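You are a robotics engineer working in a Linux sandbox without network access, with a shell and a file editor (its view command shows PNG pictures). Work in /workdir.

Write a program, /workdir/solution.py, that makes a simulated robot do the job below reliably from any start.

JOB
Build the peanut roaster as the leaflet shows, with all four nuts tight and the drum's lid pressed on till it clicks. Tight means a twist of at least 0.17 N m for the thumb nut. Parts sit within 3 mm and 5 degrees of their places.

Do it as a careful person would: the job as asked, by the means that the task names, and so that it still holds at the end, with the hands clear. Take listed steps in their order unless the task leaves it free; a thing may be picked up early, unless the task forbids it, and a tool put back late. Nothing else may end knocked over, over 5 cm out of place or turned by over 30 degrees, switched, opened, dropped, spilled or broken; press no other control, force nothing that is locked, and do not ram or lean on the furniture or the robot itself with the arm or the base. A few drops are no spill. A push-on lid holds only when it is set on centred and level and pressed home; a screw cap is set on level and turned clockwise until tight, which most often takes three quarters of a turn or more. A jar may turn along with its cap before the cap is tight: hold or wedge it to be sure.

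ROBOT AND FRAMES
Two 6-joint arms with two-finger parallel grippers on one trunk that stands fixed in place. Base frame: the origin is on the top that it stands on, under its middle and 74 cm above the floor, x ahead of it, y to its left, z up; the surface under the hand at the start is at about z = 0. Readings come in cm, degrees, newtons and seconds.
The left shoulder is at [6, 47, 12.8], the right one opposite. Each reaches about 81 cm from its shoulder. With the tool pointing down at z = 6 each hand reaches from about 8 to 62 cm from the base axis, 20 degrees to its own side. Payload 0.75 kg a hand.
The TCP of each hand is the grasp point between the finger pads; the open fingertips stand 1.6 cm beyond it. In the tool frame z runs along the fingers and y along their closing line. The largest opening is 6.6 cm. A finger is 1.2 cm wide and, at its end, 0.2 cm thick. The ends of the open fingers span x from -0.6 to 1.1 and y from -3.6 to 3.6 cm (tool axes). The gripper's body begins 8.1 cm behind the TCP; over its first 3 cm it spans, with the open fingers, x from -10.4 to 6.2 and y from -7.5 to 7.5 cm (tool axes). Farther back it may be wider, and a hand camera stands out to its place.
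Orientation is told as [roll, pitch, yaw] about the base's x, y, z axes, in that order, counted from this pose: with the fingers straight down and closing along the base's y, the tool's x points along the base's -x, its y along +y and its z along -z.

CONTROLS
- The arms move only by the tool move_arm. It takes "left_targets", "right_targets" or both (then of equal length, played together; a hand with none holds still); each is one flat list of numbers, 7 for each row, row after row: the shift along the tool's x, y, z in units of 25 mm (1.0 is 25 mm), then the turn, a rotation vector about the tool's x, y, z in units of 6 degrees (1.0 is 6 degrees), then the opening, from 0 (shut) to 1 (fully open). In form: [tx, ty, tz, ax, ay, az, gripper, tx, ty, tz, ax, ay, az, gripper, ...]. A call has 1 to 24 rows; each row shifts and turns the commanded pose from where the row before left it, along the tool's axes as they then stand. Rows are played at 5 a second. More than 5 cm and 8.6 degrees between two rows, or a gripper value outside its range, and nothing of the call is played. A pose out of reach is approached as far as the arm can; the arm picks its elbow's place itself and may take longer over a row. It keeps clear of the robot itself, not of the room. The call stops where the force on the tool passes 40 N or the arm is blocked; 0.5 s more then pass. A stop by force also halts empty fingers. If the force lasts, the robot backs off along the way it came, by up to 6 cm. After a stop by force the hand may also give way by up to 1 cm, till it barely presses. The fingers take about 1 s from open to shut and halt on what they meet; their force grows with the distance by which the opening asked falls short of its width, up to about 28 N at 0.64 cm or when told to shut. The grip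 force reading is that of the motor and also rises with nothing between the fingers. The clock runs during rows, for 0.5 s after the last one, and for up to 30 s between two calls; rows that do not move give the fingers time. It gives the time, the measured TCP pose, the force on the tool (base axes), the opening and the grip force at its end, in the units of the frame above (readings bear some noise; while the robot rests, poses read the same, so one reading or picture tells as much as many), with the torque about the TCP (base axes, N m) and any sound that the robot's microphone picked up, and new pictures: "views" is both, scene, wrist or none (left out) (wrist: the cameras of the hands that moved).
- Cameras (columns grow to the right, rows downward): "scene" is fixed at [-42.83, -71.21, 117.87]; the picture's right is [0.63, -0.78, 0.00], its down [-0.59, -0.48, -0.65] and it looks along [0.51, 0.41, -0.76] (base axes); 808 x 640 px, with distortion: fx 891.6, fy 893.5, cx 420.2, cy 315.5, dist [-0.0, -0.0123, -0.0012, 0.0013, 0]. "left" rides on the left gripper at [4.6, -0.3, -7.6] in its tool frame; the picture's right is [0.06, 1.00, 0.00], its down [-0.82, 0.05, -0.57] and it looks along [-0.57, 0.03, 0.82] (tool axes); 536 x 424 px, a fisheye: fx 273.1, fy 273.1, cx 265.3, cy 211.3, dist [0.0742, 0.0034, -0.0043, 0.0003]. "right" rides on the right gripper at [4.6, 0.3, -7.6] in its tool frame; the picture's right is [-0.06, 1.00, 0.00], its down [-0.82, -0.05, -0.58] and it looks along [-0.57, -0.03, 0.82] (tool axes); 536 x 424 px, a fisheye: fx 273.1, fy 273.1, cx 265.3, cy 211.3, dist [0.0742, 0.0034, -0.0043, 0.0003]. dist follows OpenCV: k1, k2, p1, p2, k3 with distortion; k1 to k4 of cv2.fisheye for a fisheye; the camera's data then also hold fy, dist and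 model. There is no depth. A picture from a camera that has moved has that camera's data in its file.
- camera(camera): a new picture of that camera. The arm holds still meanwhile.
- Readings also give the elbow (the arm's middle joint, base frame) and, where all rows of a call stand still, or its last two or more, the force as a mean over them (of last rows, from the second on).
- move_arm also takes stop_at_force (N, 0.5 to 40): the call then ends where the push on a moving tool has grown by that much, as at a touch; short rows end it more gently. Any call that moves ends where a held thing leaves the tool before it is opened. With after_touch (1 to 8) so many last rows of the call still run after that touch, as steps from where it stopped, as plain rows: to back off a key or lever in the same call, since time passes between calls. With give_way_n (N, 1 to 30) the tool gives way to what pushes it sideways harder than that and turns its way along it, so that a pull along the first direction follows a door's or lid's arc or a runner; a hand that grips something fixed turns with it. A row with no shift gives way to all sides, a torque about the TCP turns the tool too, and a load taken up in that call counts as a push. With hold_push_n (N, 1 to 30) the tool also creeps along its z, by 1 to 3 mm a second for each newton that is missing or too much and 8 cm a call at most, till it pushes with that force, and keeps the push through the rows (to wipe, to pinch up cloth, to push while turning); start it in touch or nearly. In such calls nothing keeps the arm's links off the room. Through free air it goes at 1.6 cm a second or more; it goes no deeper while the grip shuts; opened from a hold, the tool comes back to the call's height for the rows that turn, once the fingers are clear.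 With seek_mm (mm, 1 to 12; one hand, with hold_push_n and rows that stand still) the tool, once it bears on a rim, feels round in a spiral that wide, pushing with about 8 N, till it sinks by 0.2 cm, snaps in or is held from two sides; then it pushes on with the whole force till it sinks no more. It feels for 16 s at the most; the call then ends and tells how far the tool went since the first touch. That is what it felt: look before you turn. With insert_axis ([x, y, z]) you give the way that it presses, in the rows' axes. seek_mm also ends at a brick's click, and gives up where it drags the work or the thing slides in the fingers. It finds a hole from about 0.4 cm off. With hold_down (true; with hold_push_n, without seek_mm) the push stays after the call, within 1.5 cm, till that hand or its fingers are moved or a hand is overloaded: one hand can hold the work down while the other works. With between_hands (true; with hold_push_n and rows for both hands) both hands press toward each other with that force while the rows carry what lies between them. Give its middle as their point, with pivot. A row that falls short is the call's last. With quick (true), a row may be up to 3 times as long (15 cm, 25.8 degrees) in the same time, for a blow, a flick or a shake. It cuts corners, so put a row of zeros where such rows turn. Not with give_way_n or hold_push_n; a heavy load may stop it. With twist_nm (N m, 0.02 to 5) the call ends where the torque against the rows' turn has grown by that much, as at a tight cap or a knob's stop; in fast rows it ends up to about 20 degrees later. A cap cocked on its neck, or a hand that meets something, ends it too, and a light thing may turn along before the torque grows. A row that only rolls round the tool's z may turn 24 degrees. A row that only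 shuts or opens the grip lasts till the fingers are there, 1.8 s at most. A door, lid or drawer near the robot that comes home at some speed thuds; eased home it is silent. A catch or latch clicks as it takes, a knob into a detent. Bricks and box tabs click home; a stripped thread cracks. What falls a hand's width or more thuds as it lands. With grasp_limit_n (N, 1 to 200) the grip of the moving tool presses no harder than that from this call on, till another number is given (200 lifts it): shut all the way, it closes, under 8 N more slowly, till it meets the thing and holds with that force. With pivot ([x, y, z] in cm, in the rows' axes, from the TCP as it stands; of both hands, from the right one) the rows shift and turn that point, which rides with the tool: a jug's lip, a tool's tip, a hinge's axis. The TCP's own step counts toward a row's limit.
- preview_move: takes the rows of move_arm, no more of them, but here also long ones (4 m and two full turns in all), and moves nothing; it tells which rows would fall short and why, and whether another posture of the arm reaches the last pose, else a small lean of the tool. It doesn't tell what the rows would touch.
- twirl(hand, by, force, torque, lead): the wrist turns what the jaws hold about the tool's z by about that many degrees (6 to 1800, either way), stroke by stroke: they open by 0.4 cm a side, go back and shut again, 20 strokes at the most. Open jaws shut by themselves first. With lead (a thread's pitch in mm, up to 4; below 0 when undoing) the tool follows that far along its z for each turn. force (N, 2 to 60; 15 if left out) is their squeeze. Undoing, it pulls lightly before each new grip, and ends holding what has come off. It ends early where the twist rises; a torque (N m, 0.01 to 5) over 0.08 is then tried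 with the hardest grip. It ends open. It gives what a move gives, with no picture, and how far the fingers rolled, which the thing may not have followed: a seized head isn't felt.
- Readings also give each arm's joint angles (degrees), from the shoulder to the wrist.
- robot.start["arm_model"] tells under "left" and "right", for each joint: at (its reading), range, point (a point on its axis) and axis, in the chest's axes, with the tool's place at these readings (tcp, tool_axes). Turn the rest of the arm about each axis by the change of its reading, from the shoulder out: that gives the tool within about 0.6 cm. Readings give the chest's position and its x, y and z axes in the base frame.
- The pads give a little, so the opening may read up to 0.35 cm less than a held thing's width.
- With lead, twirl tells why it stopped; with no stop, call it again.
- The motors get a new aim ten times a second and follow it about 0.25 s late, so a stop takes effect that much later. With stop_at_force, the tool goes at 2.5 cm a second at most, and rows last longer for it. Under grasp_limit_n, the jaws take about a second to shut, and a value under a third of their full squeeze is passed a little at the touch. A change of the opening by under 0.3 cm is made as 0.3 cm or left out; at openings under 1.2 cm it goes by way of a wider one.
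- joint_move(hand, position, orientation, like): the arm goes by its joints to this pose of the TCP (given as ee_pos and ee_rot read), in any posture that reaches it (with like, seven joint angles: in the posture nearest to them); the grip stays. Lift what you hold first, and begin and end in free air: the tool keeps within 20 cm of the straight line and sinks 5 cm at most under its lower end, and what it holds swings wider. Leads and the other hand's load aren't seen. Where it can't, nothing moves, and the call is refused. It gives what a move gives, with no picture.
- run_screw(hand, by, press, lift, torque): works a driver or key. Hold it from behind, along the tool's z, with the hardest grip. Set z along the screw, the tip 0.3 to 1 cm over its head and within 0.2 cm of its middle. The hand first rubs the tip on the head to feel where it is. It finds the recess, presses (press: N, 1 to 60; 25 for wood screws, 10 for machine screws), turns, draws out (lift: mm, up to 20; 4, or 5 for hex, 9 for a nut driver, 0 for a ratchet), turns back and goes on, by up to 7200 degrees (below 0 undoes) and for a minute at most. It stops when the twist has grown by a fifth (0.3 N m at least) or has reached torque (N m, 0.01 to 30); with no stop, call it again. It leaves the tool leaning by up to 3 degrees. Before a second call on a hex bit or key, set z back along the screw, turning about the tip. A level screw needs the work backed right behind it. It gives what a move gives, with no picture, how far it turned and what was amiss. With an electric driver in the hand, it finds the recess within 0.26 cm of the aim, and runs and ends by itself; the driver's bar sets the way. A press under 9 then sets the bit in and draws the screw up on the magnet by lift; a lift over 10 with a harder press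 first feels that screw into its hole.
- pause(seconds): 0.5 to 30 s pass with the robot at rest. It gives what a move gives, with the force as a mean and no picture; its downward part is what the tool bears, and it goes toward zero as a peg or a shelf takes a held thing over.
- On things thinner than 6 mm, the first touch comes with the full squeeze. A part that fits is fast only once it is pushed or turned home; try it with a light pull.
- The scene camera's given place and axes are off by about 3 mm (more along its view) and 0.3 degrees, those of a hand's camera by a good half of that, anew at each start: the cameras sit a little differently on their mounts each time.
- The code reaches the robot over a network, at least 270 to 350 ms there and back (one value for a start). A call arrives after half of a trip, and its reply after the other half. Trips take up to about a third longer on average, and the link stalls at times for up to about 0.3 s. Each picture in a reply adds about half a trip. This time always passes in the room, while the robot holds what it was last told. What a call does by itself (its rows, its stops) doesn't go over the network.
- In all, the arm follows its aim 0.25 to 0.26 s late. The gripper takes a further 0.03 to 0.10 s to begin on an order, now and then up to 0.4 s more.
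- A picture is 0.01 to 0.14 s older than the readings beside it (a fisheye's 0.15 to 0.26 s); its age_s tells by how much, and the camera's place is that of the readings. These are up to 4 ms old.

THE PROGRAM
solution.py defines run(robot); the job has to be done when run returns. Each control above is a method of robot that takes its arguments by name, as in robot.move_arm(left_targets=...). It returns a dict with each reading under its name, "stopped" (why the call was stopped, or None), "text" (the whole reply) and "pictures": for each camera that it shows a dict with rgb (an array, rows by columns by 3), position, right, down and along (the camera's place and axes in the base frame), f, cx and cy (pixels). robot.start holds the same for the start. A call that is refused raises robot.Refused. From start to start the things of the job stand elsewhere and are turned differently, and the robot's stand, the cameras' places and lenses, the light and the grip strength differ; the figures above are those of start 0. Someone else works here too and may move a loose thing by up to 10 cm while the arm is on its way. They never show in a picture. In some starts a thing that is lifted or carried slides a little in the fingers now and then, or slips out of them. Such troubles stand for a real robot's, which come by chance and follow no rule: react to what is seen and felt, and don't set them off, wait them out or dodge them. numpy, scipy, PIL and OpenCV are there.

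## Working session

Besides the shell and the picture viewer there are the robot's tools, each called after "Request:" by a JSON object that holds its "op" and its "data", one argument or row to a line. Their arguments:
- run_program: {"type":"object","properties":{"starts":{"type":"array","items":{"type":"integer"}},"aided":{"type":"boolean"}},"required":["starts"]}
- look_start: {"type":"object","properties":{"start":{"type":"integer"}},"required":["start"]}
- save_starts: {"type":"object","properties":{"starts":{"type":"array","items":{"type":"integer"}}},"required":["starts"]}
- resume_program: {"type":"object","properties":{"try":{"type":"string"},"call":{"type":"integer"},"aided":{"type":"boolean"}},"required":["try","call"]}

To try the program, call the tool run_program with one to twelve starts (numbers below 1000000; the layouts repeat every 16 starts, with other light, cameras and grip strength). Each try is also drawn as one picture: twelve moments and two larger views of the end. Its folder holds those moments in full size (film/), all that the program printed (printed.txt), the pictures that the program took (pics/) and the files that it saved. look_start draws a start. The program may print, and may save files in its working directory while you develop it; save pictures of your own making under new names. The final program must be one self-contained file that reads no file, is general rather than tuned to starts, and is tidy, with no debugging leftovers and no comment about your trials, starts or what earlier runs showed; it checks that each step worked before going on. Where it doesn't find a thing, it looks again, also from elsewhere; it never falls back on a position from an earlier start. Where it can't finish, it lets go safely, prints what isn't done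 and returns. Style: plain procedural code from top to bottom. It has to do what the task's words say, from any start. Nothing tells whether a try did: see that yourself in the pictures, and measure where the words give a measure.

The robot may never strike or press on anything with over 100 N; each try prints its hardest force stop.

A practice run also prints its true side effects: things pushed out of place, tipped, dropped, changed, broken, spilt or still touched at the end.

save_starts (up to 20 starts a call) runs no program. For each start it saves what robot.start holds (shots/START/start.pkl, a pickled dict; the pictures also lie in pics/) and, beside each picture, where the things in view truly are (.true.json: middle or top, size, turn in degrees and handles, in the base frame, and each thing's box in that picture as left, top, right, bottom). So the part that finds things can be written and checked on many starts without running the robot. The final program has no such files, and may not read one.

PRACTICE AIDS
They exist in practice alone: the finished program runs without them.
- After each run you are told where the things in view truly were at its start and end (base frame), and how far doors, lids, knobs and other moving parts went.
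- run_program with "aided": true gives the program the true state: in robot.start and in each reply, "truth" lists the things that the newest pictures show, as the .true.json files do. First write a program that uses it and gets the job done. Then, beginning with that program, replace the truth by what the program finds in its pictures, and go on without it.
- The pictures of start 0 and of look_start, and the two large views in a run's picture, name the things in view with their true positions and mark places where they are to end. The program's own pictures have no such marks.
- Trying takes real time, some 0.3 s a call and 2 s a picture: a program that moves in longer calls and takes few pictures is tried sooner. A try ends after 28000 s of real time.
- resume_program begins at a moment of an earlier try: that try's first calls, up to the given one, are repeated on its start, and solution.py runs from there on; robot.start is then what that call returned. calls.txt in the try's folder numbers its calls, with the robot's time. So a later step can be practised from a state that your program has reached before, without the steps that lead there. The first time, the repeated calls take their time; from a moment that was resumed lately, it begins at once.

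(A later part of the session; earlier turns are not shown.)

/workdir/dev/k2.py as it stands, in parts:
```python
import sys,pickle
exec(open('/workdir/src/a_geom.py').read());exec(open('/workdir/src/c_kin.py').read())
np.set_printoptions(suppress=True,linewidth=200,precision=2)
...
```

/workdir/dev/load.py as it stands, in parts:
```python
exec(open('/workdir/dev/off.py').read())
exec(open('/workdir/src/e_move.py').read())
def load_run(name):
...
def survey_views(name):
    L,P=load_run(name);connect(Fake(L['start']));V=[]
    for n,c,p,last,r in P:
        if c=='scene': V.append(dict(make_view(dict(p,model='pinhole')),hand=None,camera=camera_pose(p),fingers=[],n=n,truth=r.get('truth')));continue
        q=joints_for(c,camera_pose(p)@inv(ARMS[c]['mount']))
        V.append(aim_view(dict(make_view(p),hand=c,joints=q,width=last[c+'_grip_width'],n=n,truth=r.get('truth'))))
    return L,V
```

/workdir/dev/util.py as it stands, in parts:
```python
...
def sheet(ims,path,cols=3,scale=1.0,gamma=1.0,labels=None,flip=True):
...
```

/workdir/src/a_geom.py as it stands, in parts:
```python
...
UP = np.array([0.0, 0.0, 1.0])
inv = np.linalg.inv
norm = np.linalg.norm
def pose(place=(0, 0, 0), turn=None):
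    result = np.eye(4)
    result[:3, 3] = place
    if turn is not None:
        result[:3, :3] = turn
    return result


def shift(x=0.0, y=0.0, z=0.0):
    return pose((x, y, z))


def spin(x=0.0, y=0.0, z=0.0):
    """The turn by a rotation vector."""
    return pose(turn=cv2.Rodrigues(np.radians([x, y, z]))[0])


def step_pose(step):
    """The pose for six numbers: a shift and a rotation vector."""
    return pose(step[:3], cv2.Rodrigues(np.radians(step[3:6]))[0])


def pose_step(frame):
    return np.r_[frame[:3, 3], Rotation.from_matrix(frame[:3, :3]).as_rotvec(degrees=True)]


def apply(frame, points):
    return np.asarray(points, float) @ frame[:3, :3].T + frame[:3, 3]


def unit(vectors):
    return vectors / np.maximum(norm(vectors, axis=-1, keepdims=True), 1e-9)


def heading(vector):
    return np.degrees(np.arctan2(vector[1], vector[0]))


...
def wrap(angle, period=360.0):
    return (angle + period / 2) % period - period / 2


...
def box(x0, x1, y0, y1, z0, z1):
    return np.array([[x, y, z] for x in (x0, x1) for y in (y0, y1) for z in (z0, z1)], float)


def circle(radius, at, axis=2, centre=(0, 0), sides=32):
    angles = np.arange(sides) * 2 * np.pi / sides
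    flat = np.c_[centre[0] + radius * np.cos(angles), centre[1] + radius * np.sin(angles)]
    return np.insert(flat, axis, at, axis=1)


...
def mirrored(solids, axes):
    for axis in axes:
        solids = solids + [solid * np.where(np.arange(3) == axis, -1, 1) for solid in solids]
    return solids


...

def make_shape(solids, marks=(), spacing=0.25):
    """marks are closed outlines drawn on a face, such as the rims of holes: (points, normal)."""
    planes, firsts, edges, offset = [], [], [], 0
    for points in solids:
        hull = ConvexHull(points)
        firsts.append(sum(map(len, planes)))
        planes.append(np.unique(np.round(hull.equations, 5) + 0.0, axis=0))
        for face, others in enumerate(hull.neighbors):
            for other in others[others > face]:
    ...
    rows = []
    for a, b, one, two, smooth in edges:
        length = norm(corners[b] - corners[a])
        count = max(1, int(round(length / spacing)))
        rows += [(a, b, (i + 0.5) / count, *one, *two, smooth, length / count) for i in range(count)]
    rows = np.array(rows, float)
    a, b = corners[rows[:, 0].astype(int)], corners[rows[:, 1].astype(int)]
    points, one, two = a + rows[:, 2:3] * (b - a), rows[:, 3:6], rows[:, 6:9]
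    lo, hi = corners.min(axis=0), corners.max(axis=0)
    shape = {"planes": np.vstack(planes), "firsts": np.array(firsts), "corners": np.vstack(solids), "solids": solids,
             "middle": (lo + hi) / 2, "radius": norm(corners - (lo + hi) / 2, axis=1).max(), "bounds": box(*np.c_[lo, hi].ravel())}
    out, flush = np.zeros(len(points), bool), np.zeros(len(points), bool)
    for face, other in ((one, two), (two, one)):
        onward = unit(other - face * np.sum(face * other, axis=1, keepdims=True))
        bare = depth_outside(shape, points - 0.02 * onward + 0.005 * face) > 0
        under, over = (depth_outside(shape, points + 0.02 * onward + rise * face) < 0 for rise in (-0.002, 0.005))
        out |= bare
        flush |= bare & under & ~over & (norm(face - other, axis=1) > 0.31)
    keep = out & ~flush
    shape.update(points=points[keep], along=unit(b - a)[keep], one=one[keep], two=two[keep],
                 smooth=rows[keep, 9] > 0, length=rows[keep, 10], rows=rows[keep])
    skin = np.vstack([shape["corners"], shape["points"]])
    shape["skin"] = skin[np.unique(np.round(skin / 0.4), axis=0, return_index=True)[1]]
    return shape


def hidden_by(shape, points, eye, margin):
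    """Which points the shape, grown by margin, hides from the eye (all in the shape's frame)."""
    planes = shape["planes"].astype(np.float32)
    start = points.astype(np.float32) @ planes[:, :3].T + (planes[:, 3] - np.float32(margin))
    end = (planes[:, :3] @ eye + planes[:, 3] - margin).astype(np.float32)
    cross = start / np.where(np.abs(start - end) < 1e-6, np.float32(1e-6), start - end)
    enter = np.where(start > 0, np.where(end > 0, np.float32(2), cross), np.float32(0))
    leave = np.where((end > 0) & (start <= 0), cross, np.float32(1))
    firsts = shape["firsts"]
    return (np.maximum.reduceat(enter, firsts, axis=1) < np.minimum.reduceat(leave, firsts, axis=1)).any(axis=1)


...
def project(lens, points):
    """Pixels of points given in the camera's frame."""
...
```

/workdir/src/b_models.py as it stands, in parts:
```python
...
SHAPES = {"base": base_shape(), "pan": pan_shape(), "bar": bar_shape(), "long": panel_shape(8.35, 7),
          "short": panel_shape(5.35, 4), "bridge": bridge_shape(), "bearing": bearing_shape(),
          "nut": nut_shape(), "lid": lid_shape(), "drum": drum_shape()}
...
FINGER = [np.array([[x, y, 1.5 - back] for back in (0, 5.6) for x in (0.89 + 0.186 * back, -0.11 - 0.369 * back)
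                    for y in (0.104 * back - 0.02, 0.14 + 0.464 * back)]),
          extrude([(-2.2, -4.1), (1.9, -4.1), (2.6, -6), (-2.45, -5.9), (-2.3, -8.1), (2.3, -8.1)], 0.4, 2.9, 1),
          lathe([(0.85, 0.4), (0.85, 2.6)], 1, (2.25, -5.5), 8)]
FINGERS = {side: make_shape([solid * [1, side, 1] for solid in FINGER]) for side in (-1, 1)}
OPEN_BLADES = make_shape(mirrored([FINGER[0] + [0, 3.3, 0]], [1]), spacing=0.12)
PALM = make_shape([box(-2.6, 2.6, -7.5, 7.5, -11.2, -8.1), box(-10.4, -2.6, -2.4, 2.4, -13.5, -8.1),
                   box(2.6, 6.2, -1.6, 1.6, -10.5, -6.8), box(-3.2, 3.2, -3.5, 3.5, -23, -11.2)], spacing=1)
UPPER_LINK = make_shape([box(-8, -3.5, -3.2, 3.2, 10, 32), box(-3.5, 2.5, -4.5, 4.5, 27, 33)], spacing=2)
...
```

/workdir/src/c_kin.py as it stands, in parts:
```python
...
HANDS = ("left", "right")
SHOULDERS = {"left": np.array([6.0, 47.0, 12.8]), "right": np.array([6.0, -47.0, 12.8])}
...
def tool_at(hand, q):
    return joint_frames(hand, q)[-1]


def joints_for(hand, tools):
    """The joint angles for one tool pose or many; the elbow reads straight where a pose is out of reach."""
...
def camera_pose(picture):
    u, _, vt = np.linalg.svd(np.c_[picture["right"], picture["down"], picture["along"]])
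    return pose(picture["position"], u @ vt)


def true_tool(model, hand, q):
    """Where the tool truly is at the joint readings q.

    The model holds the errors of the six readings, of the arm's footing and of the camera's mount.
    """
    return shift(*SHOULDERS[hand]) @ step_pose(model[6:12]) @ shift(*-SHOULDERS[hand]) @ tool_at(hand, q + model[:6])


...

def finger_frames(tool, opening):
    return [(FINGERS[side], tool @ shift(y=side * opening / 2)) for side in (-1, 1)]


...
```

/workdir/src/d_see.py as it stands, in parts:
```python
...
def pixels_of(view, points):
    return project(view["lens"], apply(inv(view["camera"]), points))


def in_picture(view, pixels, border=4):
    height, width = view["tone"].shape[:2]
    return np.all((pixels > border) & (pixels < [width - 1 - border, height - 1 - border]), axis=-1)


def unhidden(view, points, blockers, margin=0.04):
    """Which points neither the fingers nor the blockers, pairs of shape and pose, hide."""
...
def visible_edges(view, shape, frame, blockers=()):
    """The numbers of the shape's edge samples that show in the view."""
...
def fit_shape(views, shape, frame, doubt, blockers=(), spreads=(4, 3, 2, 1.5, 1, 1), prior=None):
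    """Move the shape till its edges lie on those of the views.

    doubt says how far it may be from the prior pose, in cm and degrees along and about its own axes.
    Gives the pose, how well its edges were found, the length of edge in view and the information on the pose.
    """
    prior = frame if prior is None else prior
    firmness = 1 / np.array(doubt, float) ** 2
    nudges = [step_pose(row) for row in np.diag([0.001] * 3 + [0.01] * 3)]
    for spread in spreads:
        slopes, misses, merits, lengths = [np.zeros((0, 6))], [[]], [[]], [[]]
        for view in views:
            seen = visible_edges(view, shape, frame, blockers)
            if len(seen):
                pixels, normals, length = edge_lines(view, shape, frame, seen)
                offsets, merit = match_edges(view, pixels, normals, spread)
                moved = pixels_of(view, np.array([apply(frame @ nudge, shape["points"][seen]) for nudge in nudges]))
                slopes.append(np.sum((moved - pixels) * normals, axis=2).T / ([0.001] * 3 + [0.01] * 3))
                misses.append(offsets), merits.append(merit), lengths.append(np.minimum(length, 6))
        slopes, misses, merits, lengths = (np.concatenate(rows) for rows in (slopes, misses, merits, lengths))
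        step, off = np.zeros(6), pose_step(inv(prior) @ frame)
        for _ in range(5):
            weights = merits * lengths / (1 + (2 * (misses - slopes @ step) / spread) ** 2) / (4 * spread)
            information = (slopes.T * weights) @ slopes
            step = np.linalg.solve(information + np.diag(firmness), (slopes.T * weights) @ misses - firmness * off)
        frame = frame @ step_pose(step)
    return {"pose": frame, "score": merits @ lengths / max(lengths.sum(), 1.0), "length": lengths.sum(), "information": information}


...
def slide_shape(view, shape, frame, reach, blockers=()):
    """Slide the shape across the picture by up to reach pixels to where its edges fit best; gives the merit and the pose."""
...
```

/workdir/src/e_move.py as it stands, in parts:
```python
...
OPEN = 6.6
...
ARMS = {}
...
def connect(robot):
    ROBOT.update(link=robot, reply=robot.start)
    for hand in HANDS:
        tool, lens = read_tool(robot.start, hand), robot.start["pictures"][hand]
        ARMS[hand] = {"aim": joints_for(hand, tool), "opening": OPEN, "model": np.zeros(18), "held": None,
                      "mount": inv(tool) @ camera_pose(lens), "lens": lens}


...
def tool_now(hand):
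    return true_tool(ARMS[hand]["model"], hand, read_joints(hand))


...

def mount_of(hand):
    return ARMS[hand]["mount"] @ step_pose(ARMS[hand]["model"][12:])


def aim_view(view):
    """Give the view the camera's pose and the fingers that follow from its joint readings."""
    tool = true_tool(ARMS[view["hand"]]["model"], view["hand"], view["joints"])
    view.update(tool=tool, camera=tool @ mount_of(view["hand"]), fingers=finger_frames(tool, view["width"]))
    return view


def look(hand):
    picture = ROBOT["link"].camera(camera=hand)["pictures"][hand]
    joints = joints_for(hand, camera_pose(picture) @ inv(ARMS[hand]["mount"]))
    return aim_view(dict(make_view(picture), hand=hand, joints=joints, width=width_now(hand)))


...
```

View /workdir/viz/s_left.png

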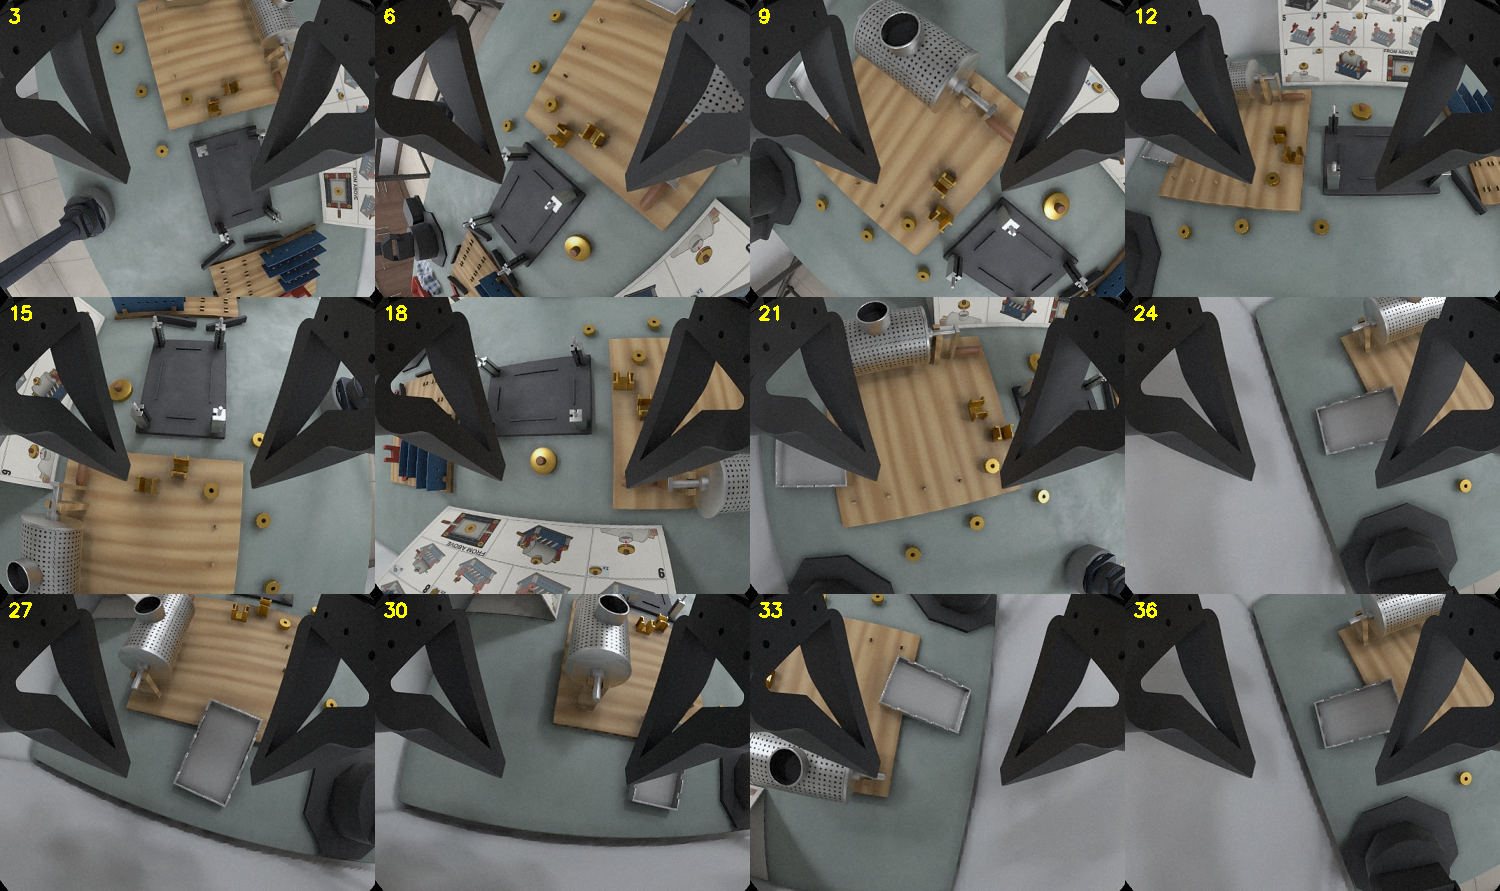

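View /workdir/viz/s_right.png

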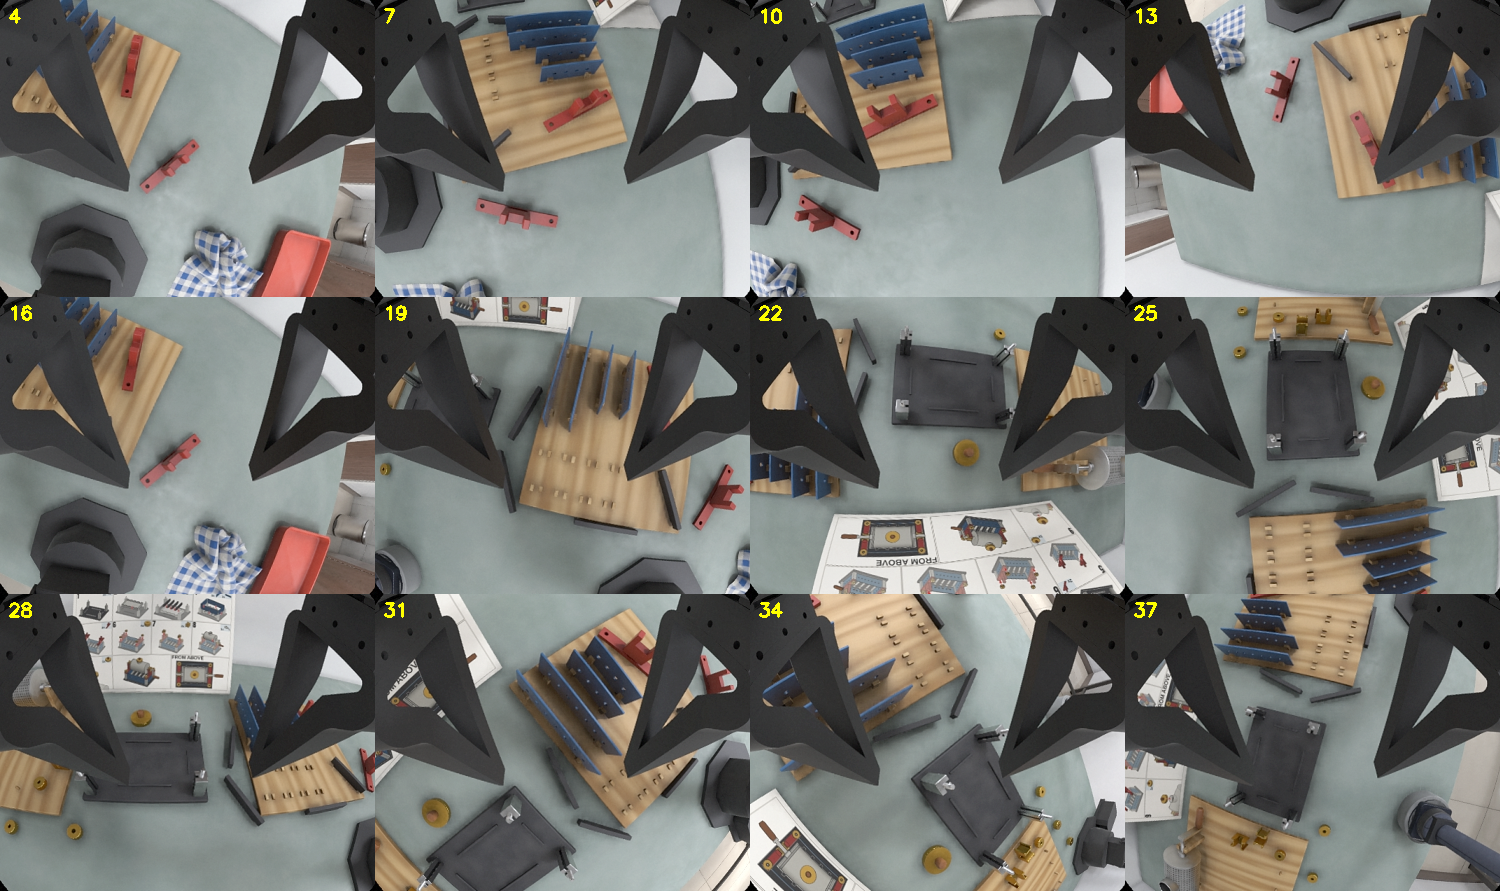

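```bash
cd /workdir && python3 - <<'EOF'
import re
s=open('src/a_geom.py').read()
s=s.replace('''    lo, hi = corners.min(axis=0), corners.max(axis=0)
    shape = {"planes": np.vstack(planes), "firsts": np.array(firsts), "corners": np.vstack(solids), "solids": solids,
             "middle": (lo + hi) / 2, "radius": norm(corners - (lo + hi) / 2, axis=1).max(), "bounds": box(*np.c_[lo, hi].ravel())}
''','''    shape = dict(extent_of(np.vstack(solids)), planes=np.vstack(planes), firsts=np.array(firsts))
''')
s=s.replace('''                 smooth=rows[keep, 9] > 0, length=rows[keep, 10], rows=rows[keep])''','''                 smooth=rows[keep, 9] > 0, length=rows[keep, 10])''')
s=s.replace('''def make_shape(solids''','''def extent_of(corners):
    lo, hi = corners.min(axis=0), corners.max(axis=0)
    return {"corners": corners, "middle": (lo + hi) / 2, "radius": norm(corners - (lo + hi) / 2, axis=1).max(),
            "bounds": box(*np.c_[lo, hi].ravel())}


def make_shape(solids''')
s=s.replace('''def hidden_by(''','''def joined(members):
    """One shape made of (shape, pose) pairs."""
    whole = extent_of(np.vstack([apply(frame, shape["corners"]) for shape, frame in members]))
    for key in ("points", "skin"):
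        whole[key] = np.vstack([apply(frame, shape[key]) for shape, frame in members])
    for key in ("along", "one", "two"):
        whole[key] = np.vstack([shape[key] @ frame[:3, :3].T for shape, frame in members])
    for key in ("smooth", "length"):
        whole[key] = np.concatenate([shape[key] for shape, _ in members])
    starts = np.cumsum([0] + [len(shape["planes"]) for shape, _ in members])
    whole["firsts"] = np.concatenate([shape["firsts"] + start for (shape, _), start in zip(members, starts)])
    whole["planes"] = np.vstack([shape["planes"] @ inv(frame) for shape, frame in members])
    return whole


def with_edges(shape, keep):
    """The shape with only some of its edge samples."""
    return dict(shape, **{key: shape[key][keep] for key in ("points", "along", "one", "two", "smooth", "length")})


def hidden_by(''')
open('src/a_geom.py','w').write(s)

s=open('src/b_models.py').read()
s=s.replace('''OPEN_BLADES = make_shape(mirrored([FINGER[0] + [0, 3.3, 0]], [1]), spacing=0.12)
''','''OPEN_BLADES = make_shape(mirrored([FINGER[0] + [0, 3.3, 0]], [1]), spacing=0.12)
OPEN_TIPS = with_edges(OPEN_BLADES, OPEN_BLADES["points"][:, 2] > -3)
''')
open('src/b_models.py','w').write(s)

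s=open('src/c_kin.py').read()
a=s.index('def true_tool');b=s.index('def finger_frames')
s=s[:a]+'''def arm_errors(hand, numbers):
    """An arm's errors from 18 numbers: those of its six readings, of its footing and of its gripper's seat."""
    return {"numbers": numbers, "readings": numbers[:6], "gripper": step_pose(numbers[12:]),
            "footing": shift(*SHOULDERS[hand]) @ step_pose(numbers[6:12]) @ shift(*-SHOULDERS[hand])}


def true_tool(errors, hand, q):
    """Where the tool truly is at the joint readings q."""
    return errors["footing"] @ tool_at(hand, q + errors["readings"]) @ errors["gripper"]


def readings_for(errors, hand, tools):
    """The joint readings at which the tool truly has these poses."""
    return joints_for(hand, inv(errors["footing"]) @ tools @ inv(errors["gripper"])) - errors["readings"]


'''+s[b:]
open('src/c_kin.py','w').write(s)

s=open('src/e_move.py').read()
s=s.replace('''        ARMS[hand] = {"aim": joints_for(hand, tool), "opening": OPEN, "model": np.zeros(18), "held": None,
                      "mount": inv(tool) @ camera_pose(lens), "lens": lens}''','''        mount = inv(tool) @ camera_pose(lens)
        ARMS[hand] = {"aim": joints_for(hand, tool), "opening": OPEN, "errors": arm_errors(hand, np.zeros(18)),
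                      "held": None, "told mount": mount, "mount": mount, "lens": lens}''')
s=s.replace('ARMS[hand]["model"]','ARMS[hand]["errors"]').replace('ARMS[view["hand"]]["model"]','ARMS[view["hand"]]["errors"]')
a=s.index('def mount_of');b=s.index('def aim_view')
s=s[:a]+s[b:]
s=s.replace('mount_of(view["hand"])','ARMS[view["hand"]]["mount"]').replace('inv(ARMS[hand]["mount"])','inv(ARMS[hand]["told mount"])')
open('src/e_move.py','w').write(s)
s=open('dev/load.py').read()
s=s.replace("ARMS[c]['mount']","ARMS[c]['told mount']")
open('dev/load.py','w').write(s)

s=open('src/d_see.py').read()
s=s.replace('''    for spread in spreads:
        slopes, misses, merits, lengths = [np.zeros((0, 6))], [[]], [[]], [[]]
        for view in views:
            seen = visible_edges(view, shape, frame, blockers)
            if len(seen):''','''    for turn, spread in enumerate(spreads):
        slopes, misses, merits, lengths = [np.zeros((0, 6))], [[]], [[]], [[]]
        if turn % 2 == 0:
            shown = [visible_edges(view, shape, frame, blockers) for view in views]
        for view, seen in zip(views, shown):
            if len(seen):''')
open('src/d_see.py','w').write(s)
EOF
cat > src/f_survey.py <<'EOF'


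# ---------------------------------------------------------------- finding the base and calibrating the arms

ARM_DOUBT = np.array([1, 0.7, 0.7, 3, 2, 3, 0.35, 0.35, 0.15, 0.3, 0.4, 0.3, 0.04, 0.04, 0.06, 0.2, 0.2, 0.2])
SCENE_DOUBT = np.array([0.3, 0.3, 0.6, 0.3, 0.3, 0.3])
SIGHTING_NOISE = np.array([0.03, 0.03, 0.04, 0.15, 0.15, 0.1])


def best_fit(views, shape, frames, doubt, blockers=(), **options):
    return max((fit_shape(views, shape, frame, doubt, blockers, **options) for frame in frames), key=lambda fit: fit["score"])


def calibrate_mount(hand, views):
    """Find where the hand's camera sits from how it sees the open fingers."""
    told = ARMS[hand]["told mount"]
    views = [dict(view, camera=told, fingers=[]) for view in views]
    slid = sorted((slide_shape(view, OPEN_TIPS, np.eye(4), 14) for view in views[:4]), key=lambda found: -found[0])[0][1]
    tip = np.array([0.4, 0, 1.0])
    starts = [shift(*(apply(slid, tip) - tip + depth * unit(tip - told[:3, 3]))) for depth in (-0.3, 0, 0.3)]
    fit = best_fit(views[::2], OPEN_TIPS, starts, [0.25] * 3 + [0.25] * 3, prior=np.eye(4))
    ARMS[hand]["mount"] = inv(fit["pose"]) @ told


def search_base(scene):
    """The base's likeliest poses on the table in front of the robot."""
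    found = [slide_shape(scene, SHAPES["base"], shift(33, 0) @ spin(z=yaw), 90) for yaw in range(-180, 0, 4)]
    starts = []
    for _, frame in sorted(found, key=lambda item: -item[0])[:5]:
        eye = scene["camera"][:3, 3]
        place = eye + (frame[:3, 3] - eye) * eye[2] / (eye[2] - frame[2, 3])
        starts.append(pose(place) @ spin(z=heading(frame[:3, 0])))
    return best_fit([scene], SHAPES["base"], starts, [2, 2, 0.3, 0.3, 0.3, 5])


def sight_base(view, frame, reach):
    """How the view shows the base, where it may be off by reach pixels."""
    shape, starts = SHAPES["base"], [frame]
    if reach:
        roll = view["camera"][:3, 2] * (1 if view["hand"] else 0)
        turned = [pose(frame[:3, 3]) @ spin(*(angle * roll)) @ pose(turn=frame[:3, :3]) for angle in (-6, -3, 0, 3, 6)]
        starts = [found[1] for found in sorted((slide_shape(view, shape, start, reach) for start in turned), key=lambda found: -found[0])[:2]]
    fit = best_fit([view], shape, starts, [2, 2, 2, 4, 4, 4])
    spread = inv(fit["information"] + 1e-2 * np.eye(6)) + np.diag(SIGHTING_NOISE ** 2)
    return dict(fit, view=view, seen=inv(view["camera"]) @ fit["pose"], weight=np.linalg.cholesky(inv(spread)).T)


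def solve_errors(sightings, base, told_scene):
    """The arms' errors, the scene camera's pose and the base's pose that explain the sightings best."""
    def unpack(x):
        errors = {hand: arm_errors(hand, x[18 * i:18 * i + 18] * ARM_DOUBT) for i, hand in enumerate(HANDS)}
        return errors, told_scene @ step_pose(x[36:42] * SCENE_DOUBT), base @ shift(*x[42:44]) @ spin(z=x[44])

    def misses(x):
        errors, scene, frame = unpack(x)
        rows = []
        for sighting in sightings:
            hand = sighting["view"]["hand"]
            camera = true_tool(errors[hand], hand, sighting["view"]["joints"]) @ ARMS[hand]["mount"] if hand else scene
            miss = sighting["weight"] @ pose_step(inv(camera @ sighting["seen"]) @ frame)
            rows.append(miss / (1 + miss @ miss / 25) ** 0.35)
        return np.concatenate(rows + [x[:42]])

    solution = least_squares(misses, np.zeros(45), max_nfev=15, ftol=1e-3)
    if DEBUG: print('cost',solution.cost,norm(solution.fun[:-42].reshape(-1,6),axis=1).round(1),[round(s['score'],2) for s in sightings])
    return unpack(solution.x)


def calibrate(views, scene):
    """Find the base, and from its pictures how far the arms and cameras are from where they are read."""
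    for hand in HANDS:
        calibrate_mount(hand, [view for view in views if view["hand"] == hand])
    found, told_scene = search_base(scene), scene["camera"]
    if DEBUG: print('base',found['score'],found['pose'][:3,3],heading(found['pose'][:3,0]))
    base = pose([*found["pose"][:2, 3], 0]) @ spin(z=wrap(heading(found["pose"][:3, 0]) + 90, 180) - 90)
    for reach in (40, 0, 0):
        near = [aim_view(view) for view in views if norm(view["camera"][:2, 3] - base[:2, 3]) < 30] + [scene]
        sightings = [sight_base(view, base, reach) for view in near]
        sightings = [sighting for sighting in sightings if sighting["length"] > 300]
        errors, scene["camera"], base = solve_errors(sightings, base, told_scene)
        for hand in HANDS:
            ARMS[hand]["errors"] = errors[hand]
    for view in views:
        aim_view(view)
    return base
EOF
cat >> dev/load.py <<'EOF'
DEBUG=True
def truth_pose(t):
    return t
EOF
cat > /tmp/a.py <<'EOF'
exec(open('/workdir/dev/load.py').read())
exec(open('/workdir/src/f_survey.py').read())
for st in map(int,sys.argv[1:]):
    L,V=survey_views(f'007_start{st}');t=time.time()
    B=calibrate(V[:-1],V[-1]);tr=[x for x in V[-1]['truth'] if x['name']=='roaster base'][0]
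    print(st,'time %.1f'%(time.time()-t),B[:3,3],heading(B[:3,0]).round(2),tr['centre'],tr['yaw'])
    for h in HANDS: print('  ',h,ARMS[h]['errors']['numbers'],pose_step(inv(ARMS[h]['told mount'])@ARMS[h]['mount']))
EOF
python3 /tmp/a.py 0 1
```

```text
base 0.6069481333196609 [30.99 -2.28 -0.18] -89.87126697073182
cost 18.109265992395287 [1.3 1.1 1.2 1.2 1.3 0.8 1.6 0.7 1.2 0.9 1.9 2.  0.9 0.5] [np.float64(0.58), np.float64(0.69), np.float64(0.69), np.float64(0.59), np.float64(0.66), np.float64(0.63), np.float64(0.54), np.float64(0.58), np.float64(0.55), np.float64(0.54), np.float64(0.6), np.float64(0.6), np.float64(0.5), np.float64(0.61)]
cost 17.68767213134833 [1.3 1.1 1.2 1.2 1.3 0.8 1.4 0.7 1.4 1.1 1.7 1.9 1.  0.5] [np.float64(0.58), np.float64(0.69), np.float64(0.69), np.float64(0.59), np.float64(0.66), np.float64(0.63), np.float64(0.54), np.float64(0.58), np.float64(0.55), np.float64(0.54), np.float64(0.6), np.float64(0.6), np.float64(0.5), np.float64(0.61)]
cost 17.693558680333403 [1.3 1.1 1.2 1.2 1.3 0.8 1.4 0.7 1.4 1.1 1.7 1.9 1.  0.5] [np.float64(0.58), np.float64(0.69), np.float64(0.69), np.float64(0.59), np.float64(0.66), np.float64(0.63), np.float64(0.54), np.float64(0.58), np.float64(0.55), np.float64(0.54), np.float64(0.6), np.float64(0.6), np.float64(0.5), np.float64(0.61)]
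0 time 10.7 [30.81 -2.22  0.  ] -89.9 [31.5, -2.0, 4.1] -90.0
   left [-0.07 -0.17  0.04  0.03  1.97 -0.13  0.06 -0.15  0.03 -0.    0.15 -0.01 -0.03  0.03 -0.02  0.05 -0.2  -0.  ] [-0.01 -0.09  0.04  0.15  0.1  -0.13]
   right [ 1.21 -0.06  0.09 -4.07  1.79  0.47  0.06  0.18 -0.01 -0.41 -0.21  0.11 -0.    0.01  0.02 -0.03 -0.34  0.  ] [ 0.21 -0.07 -0.01  0.12 -0.07  0.35]
base 0.2334627678775991 [45.46  7.59  0.08] -173.29819130918023
cost 275.5654928307473 [ 7.2  1.9  6.3  9.6  6.1 10.   1.1 12.4  6.3  4.9] [np.float64(0.23), np.float64(0.19), np.float64(0.26), np.float64(0.21), np.float64(0.2), np.float64(0.19), np.float64(0.21), np.float64(0.15), np.float64(0.24), np.float64(0.25)]
cost 102.62302434416262 [2.5 2.  2.9 3.  6.2 4.6 4.3 3.5 5.1 5. ] [np.float64(0.23), np.float64(0.19), np.float64(0.25), np.float64(0.21), np.float64(0.19), np.float64(0.18), np.float64(0.22), np.float64(0.17), np.float64(0.24), np.float64(0.25)]
cost 92.65697212949807 [2.5 2.3 2.  3.  5.1 3.8 4.2 5.1 5.2 5. ] [np.float64(0.23), np.float64(0.19), np.float64(0.25), np.float64(0.21), np.float64(0.19), np.float64(0.19), np.float64(0.22), np.float64(0.17), np.float64(0.24), np.float64(0.25)]
1 time 7.5 [46.57  7.7   0.  ] -172.88 [30.6, 2.9, 4.1] -89.0
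   left [ 1.03  0.2  -0.35  1.36  0.53  2.5  -0.06 -0.5   0.06 -0.11  0.43  0.09  0.01 -0.01  0.03  0.37 -0.37  0.01] [ 0.07  0.09 -0.22  0.18  0.21 -0.03]
   right [-0.59 -0.21  1.67 -2.59 -0.49  1.27 -0.14  0.41 -0.02  0.22  0.01 -0.05 -0.01  0.03 -0.01 -0.19  0.13  0.01] [ 0.19 -0.14 -0.12  0.13  0.08 -0.15]
```

```bash
cd /workdir && cat >> src/d_see.py <<'EOF'


def silhouette(view, shape, frame):
    """The shape's outline filled in, as a mask of the view."""
    mask = np.zeros(view["tone"].shape[:2], np.uint8)
    local = apply(inv(view["camera"]) @ frame, shape["corners"])
    pixels = np.round(project(view["lens"], local) * 8).clip(-3e4, 3e4).astype(np.int32)
    for solid in np.split(pixels, shape["splits"]):
        cv2.fillConvexPoly(mask, cv2.convexHull(solid), 1, shift=3)
    return mask
EOF
python3 - <<'EOF'
s=open('/workdir/src/a_geom.py').read()
s=s.replace('''planes=np.vstack(planes), firsts=np.array(firsts))''','''planes=np.vstack(planes), firsts=np.array(firsts),
                 splits=np.cumsum([len(solid) for solid in solids])[:-1])''')
open('/workdir/src/a_geom.py','w').write(s)
EOF
cat >> dev/load.py <<'EOF'
KINDS={'roaster base':'base','ash pan':'pan','grate bar':'bar','long side panel':'long','short end panel':'short','red bridge':'bridge','brass bearing':'bearing','roasting drum':'drum','thumb nut':'nut'}
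def truth_pose(t):
    k=KINDS[t['name']];yaw=t['yaw']+(90 if k in('bridge','bearing') else 0)
    return k,pose(t['centre'])@spin(z=yaw)@shift(*-SHAPES[k]['middle'])
EOF
cat > /tmp/a.py <<'EOF'
exec(open('/workdir/dev/load.py').read())
exec(open('/workdir/src/f_survey.py').read())
DEBUG=False
os.makedirs('/tmp/cal',exist_ok=True)
for st in map(int,sys.argv[1:]):
    L,V=survey_views(f'007_start{st}');t=time.time()
    tr=[x for x in V[-1]['truth'] if x['name']=='roaster base'][0]
    def search_base(scene): return fit_shape([scene],SHAPES['base'],slide_shape(scene,SHAPES['base'],truth_pose(tr)[1],10)[1],[2,2,.3,.3,.3,5])
    B=calibrate(V[:-1],V[-1])
    print(st,'time %.1f'%(time.time()-t),B[:3,3]-tr['centre'],round(heading(B[:3,0])-tr['yaw'],2),*[ARMS[h]['errors']['numbers'][:6] for h in HANDS])
    pickle.dump((B,{h:(ARMS[h]['mount'],ARMS[h]['errors']) for h in HANDS},V[-1]['camera']),open(f'/tmp/cal/{st}.pkl','wb'))
EOF
python3 /tmp/a.py 0 1 2 3 4 5 > /tmp/o1 & python3 /tmp/a.py 6 7 8 9 10 11 > /tmp/o2; wait; cat /tmp/o1 /tmp/o2
cat >> dev/load.py <<'EOF'
def calibrated(st):
    L,V=survey_views(f'007_start{st}');B,A,C=pickle.load(open(f'/tmp/cal/{st}.pkl','rb'))
    for h in HANDS: ARMS[h]['mount'],ARMS[h]['errors']=A[h]
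    V[-1]['camera']=C
    for v in V[:-1]: aim_view(v)
    return B,V
EOF
```

```text
0 time 18.4 [-0.69 -0.22 -4.1 ] 0.1 [-0.06 -0.17  0.04  0.03  1.97 -0.13] [ 1.21 -0.06  0.09 -4.07  1.79  0.47]
1 time 18.9 [-0.17 -0.09 -4.1 ] 0.02 [-0.52  0.08 -0.33  1.02  0.51  2.8 ] [ 0.51  0.01  0.03 -2.08  1.22  2.76]
2 time 22.2 [-0.33 -0.18 -4.1 ] -0.31 [ 1.42  0.06 -0.27 -5.26  1.19 -2.04] [-0.88 -0.1  -0.12  2.79  1.51 -0.39]
3 time 18.7 [ 0.09 -0.29 -4.1 ] -0.36 [-0.19 -0.28 -0.32 -0.76 -1.45 -0.57] [-0.2   0.37  0.18 -0.44  0.62  1.86]
4 time 19.9 [ 0.11  0.01 -4.1 ] 0.12 [-0.57  0.2  -0.39  1.18 -0.96 -2.79] [-0.81 -0.26  0.06  2.32  0.7  -2.88]
5 time 19.5 [ 0.15  0.29 -4.1 ] 0.24 [-0.64  0.38 -0.3   2.91  0.52 -3.7 ] [ 0.21 -0.26 -0.47  0.07 -1.37  0.47]
6 time 17.9 [ 0.02 -0.11 -4.1 ] -0.23 [-1.04 -0.03  0.23  2.45 -2.57 -0.47] [-0.28  0.11 -0.02  0.01  1.65 -0.1 ]
7 time 19.1 [ 0.23 -0.03 -4.1 ] -0.1 [-1.52  0.15 -0.32  4.97 -0.95  0.74] [ 0.58  0.04 -0.31 -2.32  0.42  0.54]
8 time 23.4 [ 0.2  -0.01 -4.1 ] 0.22 [ 0.81  0.16 -0.15 -2.59  0.75  0.29] [ 0.12  0.06 -0.24  0.28 -2.14  4.05]
9 time 20.3 [ 0.17  0.17 -4.1 ] 0.38 [-0.26  0.37  0.15  1.28  0.11 -2.85] [ 0.49  0.09  0.3  -0.95 -1.8  -1.89]
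10 time 20.8 [ 0.21 -0.09 -4.1 ] -0.29 [-0.91  0.16 -0.52  1.97 -1.73  0.86] [ 0.13  0.31  0.17 -1.43  0.3  -0.98]
11 time 18.3 [ 0.    0.01 -4.1 ] -0.3 [ 0.49 -0.01 -0.11 -2.51 -0.81 -4.14] [-1.18  0.17 -0.    3.79  0.21 -1.65]
```

```bash
cd /workdir && cat >> dev/load.py <<'EOF'
def ortho(V,z,x,y,k=8,frame=np.eye(4),best=None):
    Y,X=np.meshgrid(np.arange(y[1],y[0],-1/k),np.arange(x[1],x[0],-1/k));P=apply(frame,np.stack([X,Y,0*Y+z],-1));ims=[];ws=[]
    for v in V:
        if not v['hand']: continue
        px=pixels_of(v,P).astype(np.float32);m=np.zeros((424,536),np.uint8)
        for s,f in v['fingers']: m|=silhouette(v,s,f)
        m=cv2.dilate(m,np.ones((9,9),np.uint8))
        ok=in_picture(v,px,8)&(cv2.remap(m,px,None,cv2.INTER_NEAREST)==0)
        im=cv2.remap(v['lens']['rgb'],px,None,cv2.INTER_CUBIC).astype(np.float32)
        d=v['camera'][:3,3]-P;w=(d[...,2]/norm(d,axis=-1)**2)**6*ok
        ims.append(im);ws.append(w)
    ims=np.array(ims);ws=np.array(ws)
    return ((ims*ws[...,None]).sum(0)/(ws.sum(0)[...,None]+1e-30)).astype(np.uint8)
def grid(im,x,y,k,step=5):
    im=np.ascontiguousarray(im)
    for a in range(int(np.ceil(x[0]/step))*step,int(x[1]),step):
        r=int((x[1]-a)*k);cv2.line(im,(0,r),(8,r),(255,255,0));cv2.putText(im,str(a),(10,r+4),0,0.35,(255,255,0))
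    for a in range(int(np.ceil(y[0]/step))*step,int(y[1]),step):
        c=int((y[1]-a)*k);cv2.line(im,(c,0),(c,8),(255,255,0));cv2.putText(im,str(a),(c-8,20),0,0.35,(255,255,0))
    return im
EOF
cat > /tmp/a.py <<'EOF'
exec(open('/workdir/dev/load.py').read())
B,V=calibrated(0);x=(5,70);y=(-68,62)
cv2.imwrite('viz/o.png',grid(ortho(V,1,x,y,11),x,y,11)[:,:,::-1])
EOF
python3 /tmp/a.py
```

```text
(no output)
```

View /workdir/viz/o.png

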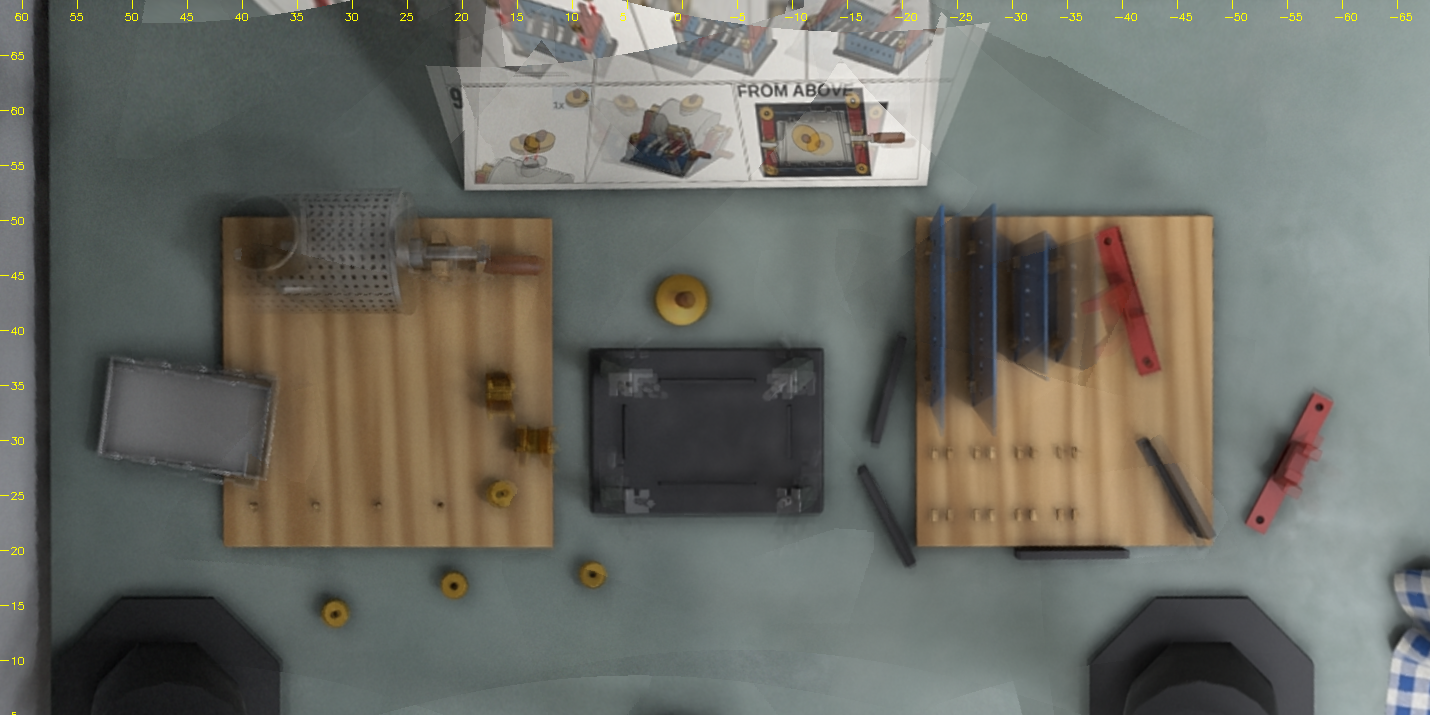

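```bash
cd /workdir && cat >> dev/load.py <<'EOF'
def crop_at(v,P,size,out=360,items=(),gamma=0.8):
    """virtual pinhole view centred on P, world up is up"""
    eye=v['camera'][:3,3];f=unit(P-eye);r=unit(np.cross(f,UP));d=np.cross(f,r);dist=norm(P-eye)
    a=(np.arange(out)-out/2+.5)*size/out;U,W=np.meshgrid(a,a)
    px=pixels_of(v,P+U[...,None]*r+W[...,None]*d).astype(np.float32)
    im=cv2.remap((255*(v['lens']['rgb']/255.)**gamma).astype(np.uint8),px,None,cv2.INTER_CUBIC)
    for s,T,col in items:
        X=apply(T,s['points'][visible_edges(v,s,T)])-eye
        for p in np.c_[X@r,X@d]/(X@f)[:,None]*dist*out/size+out/2-.5: cv2.circle(im,(int(p[0]*16),int(p[1]*16)),12,col,-1,cv2.LINE_AA,4)
    return im
def seeing(V,P,n=4):
    c=[v for v in V if v['hand'] and in_picture(v,pixels_of(v,P[None]),30)[0] and unhidden(v,P[None],[])[0]]
    return sorted(c,key=lambda v:norm(v['camera'][:3,3]-P))[:n]
EOF
cat > /tmp/a.py <<'EOF'
exec(open('/workdir/dev/load.py').read())
ims=[]
B,V=calibrated(6);print([t for t in V[-1]['truth'] if 'drum' in t['name']])
P=np.array([46,30,4.]);ims+=[crop_at(v,P,32) for v in seeing(V,P,4)]
B,V=calibrated(0)
P=np.array([46,21,5.]);ims+=[crop_at(v,P,16) for v in seeing(V,P,4)]
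P=np.array([33,-29,2.]);ims+=[crop_at(v,P,26) for v in seeing(V,P,4)]
sheet(ims,'viz/o.png',cols=4,flip=False)
EOF
python3 /tmp/a.py
```

```text
[{'name': 'roasting drum', 'centre': [56.7, 36.6, 5.6], 'size': [27.4, 8.6, 12.4], 'yaw': 18.0, 'tilt': 3, 'foot_top_z': [-1.3, 12.6]}]
```

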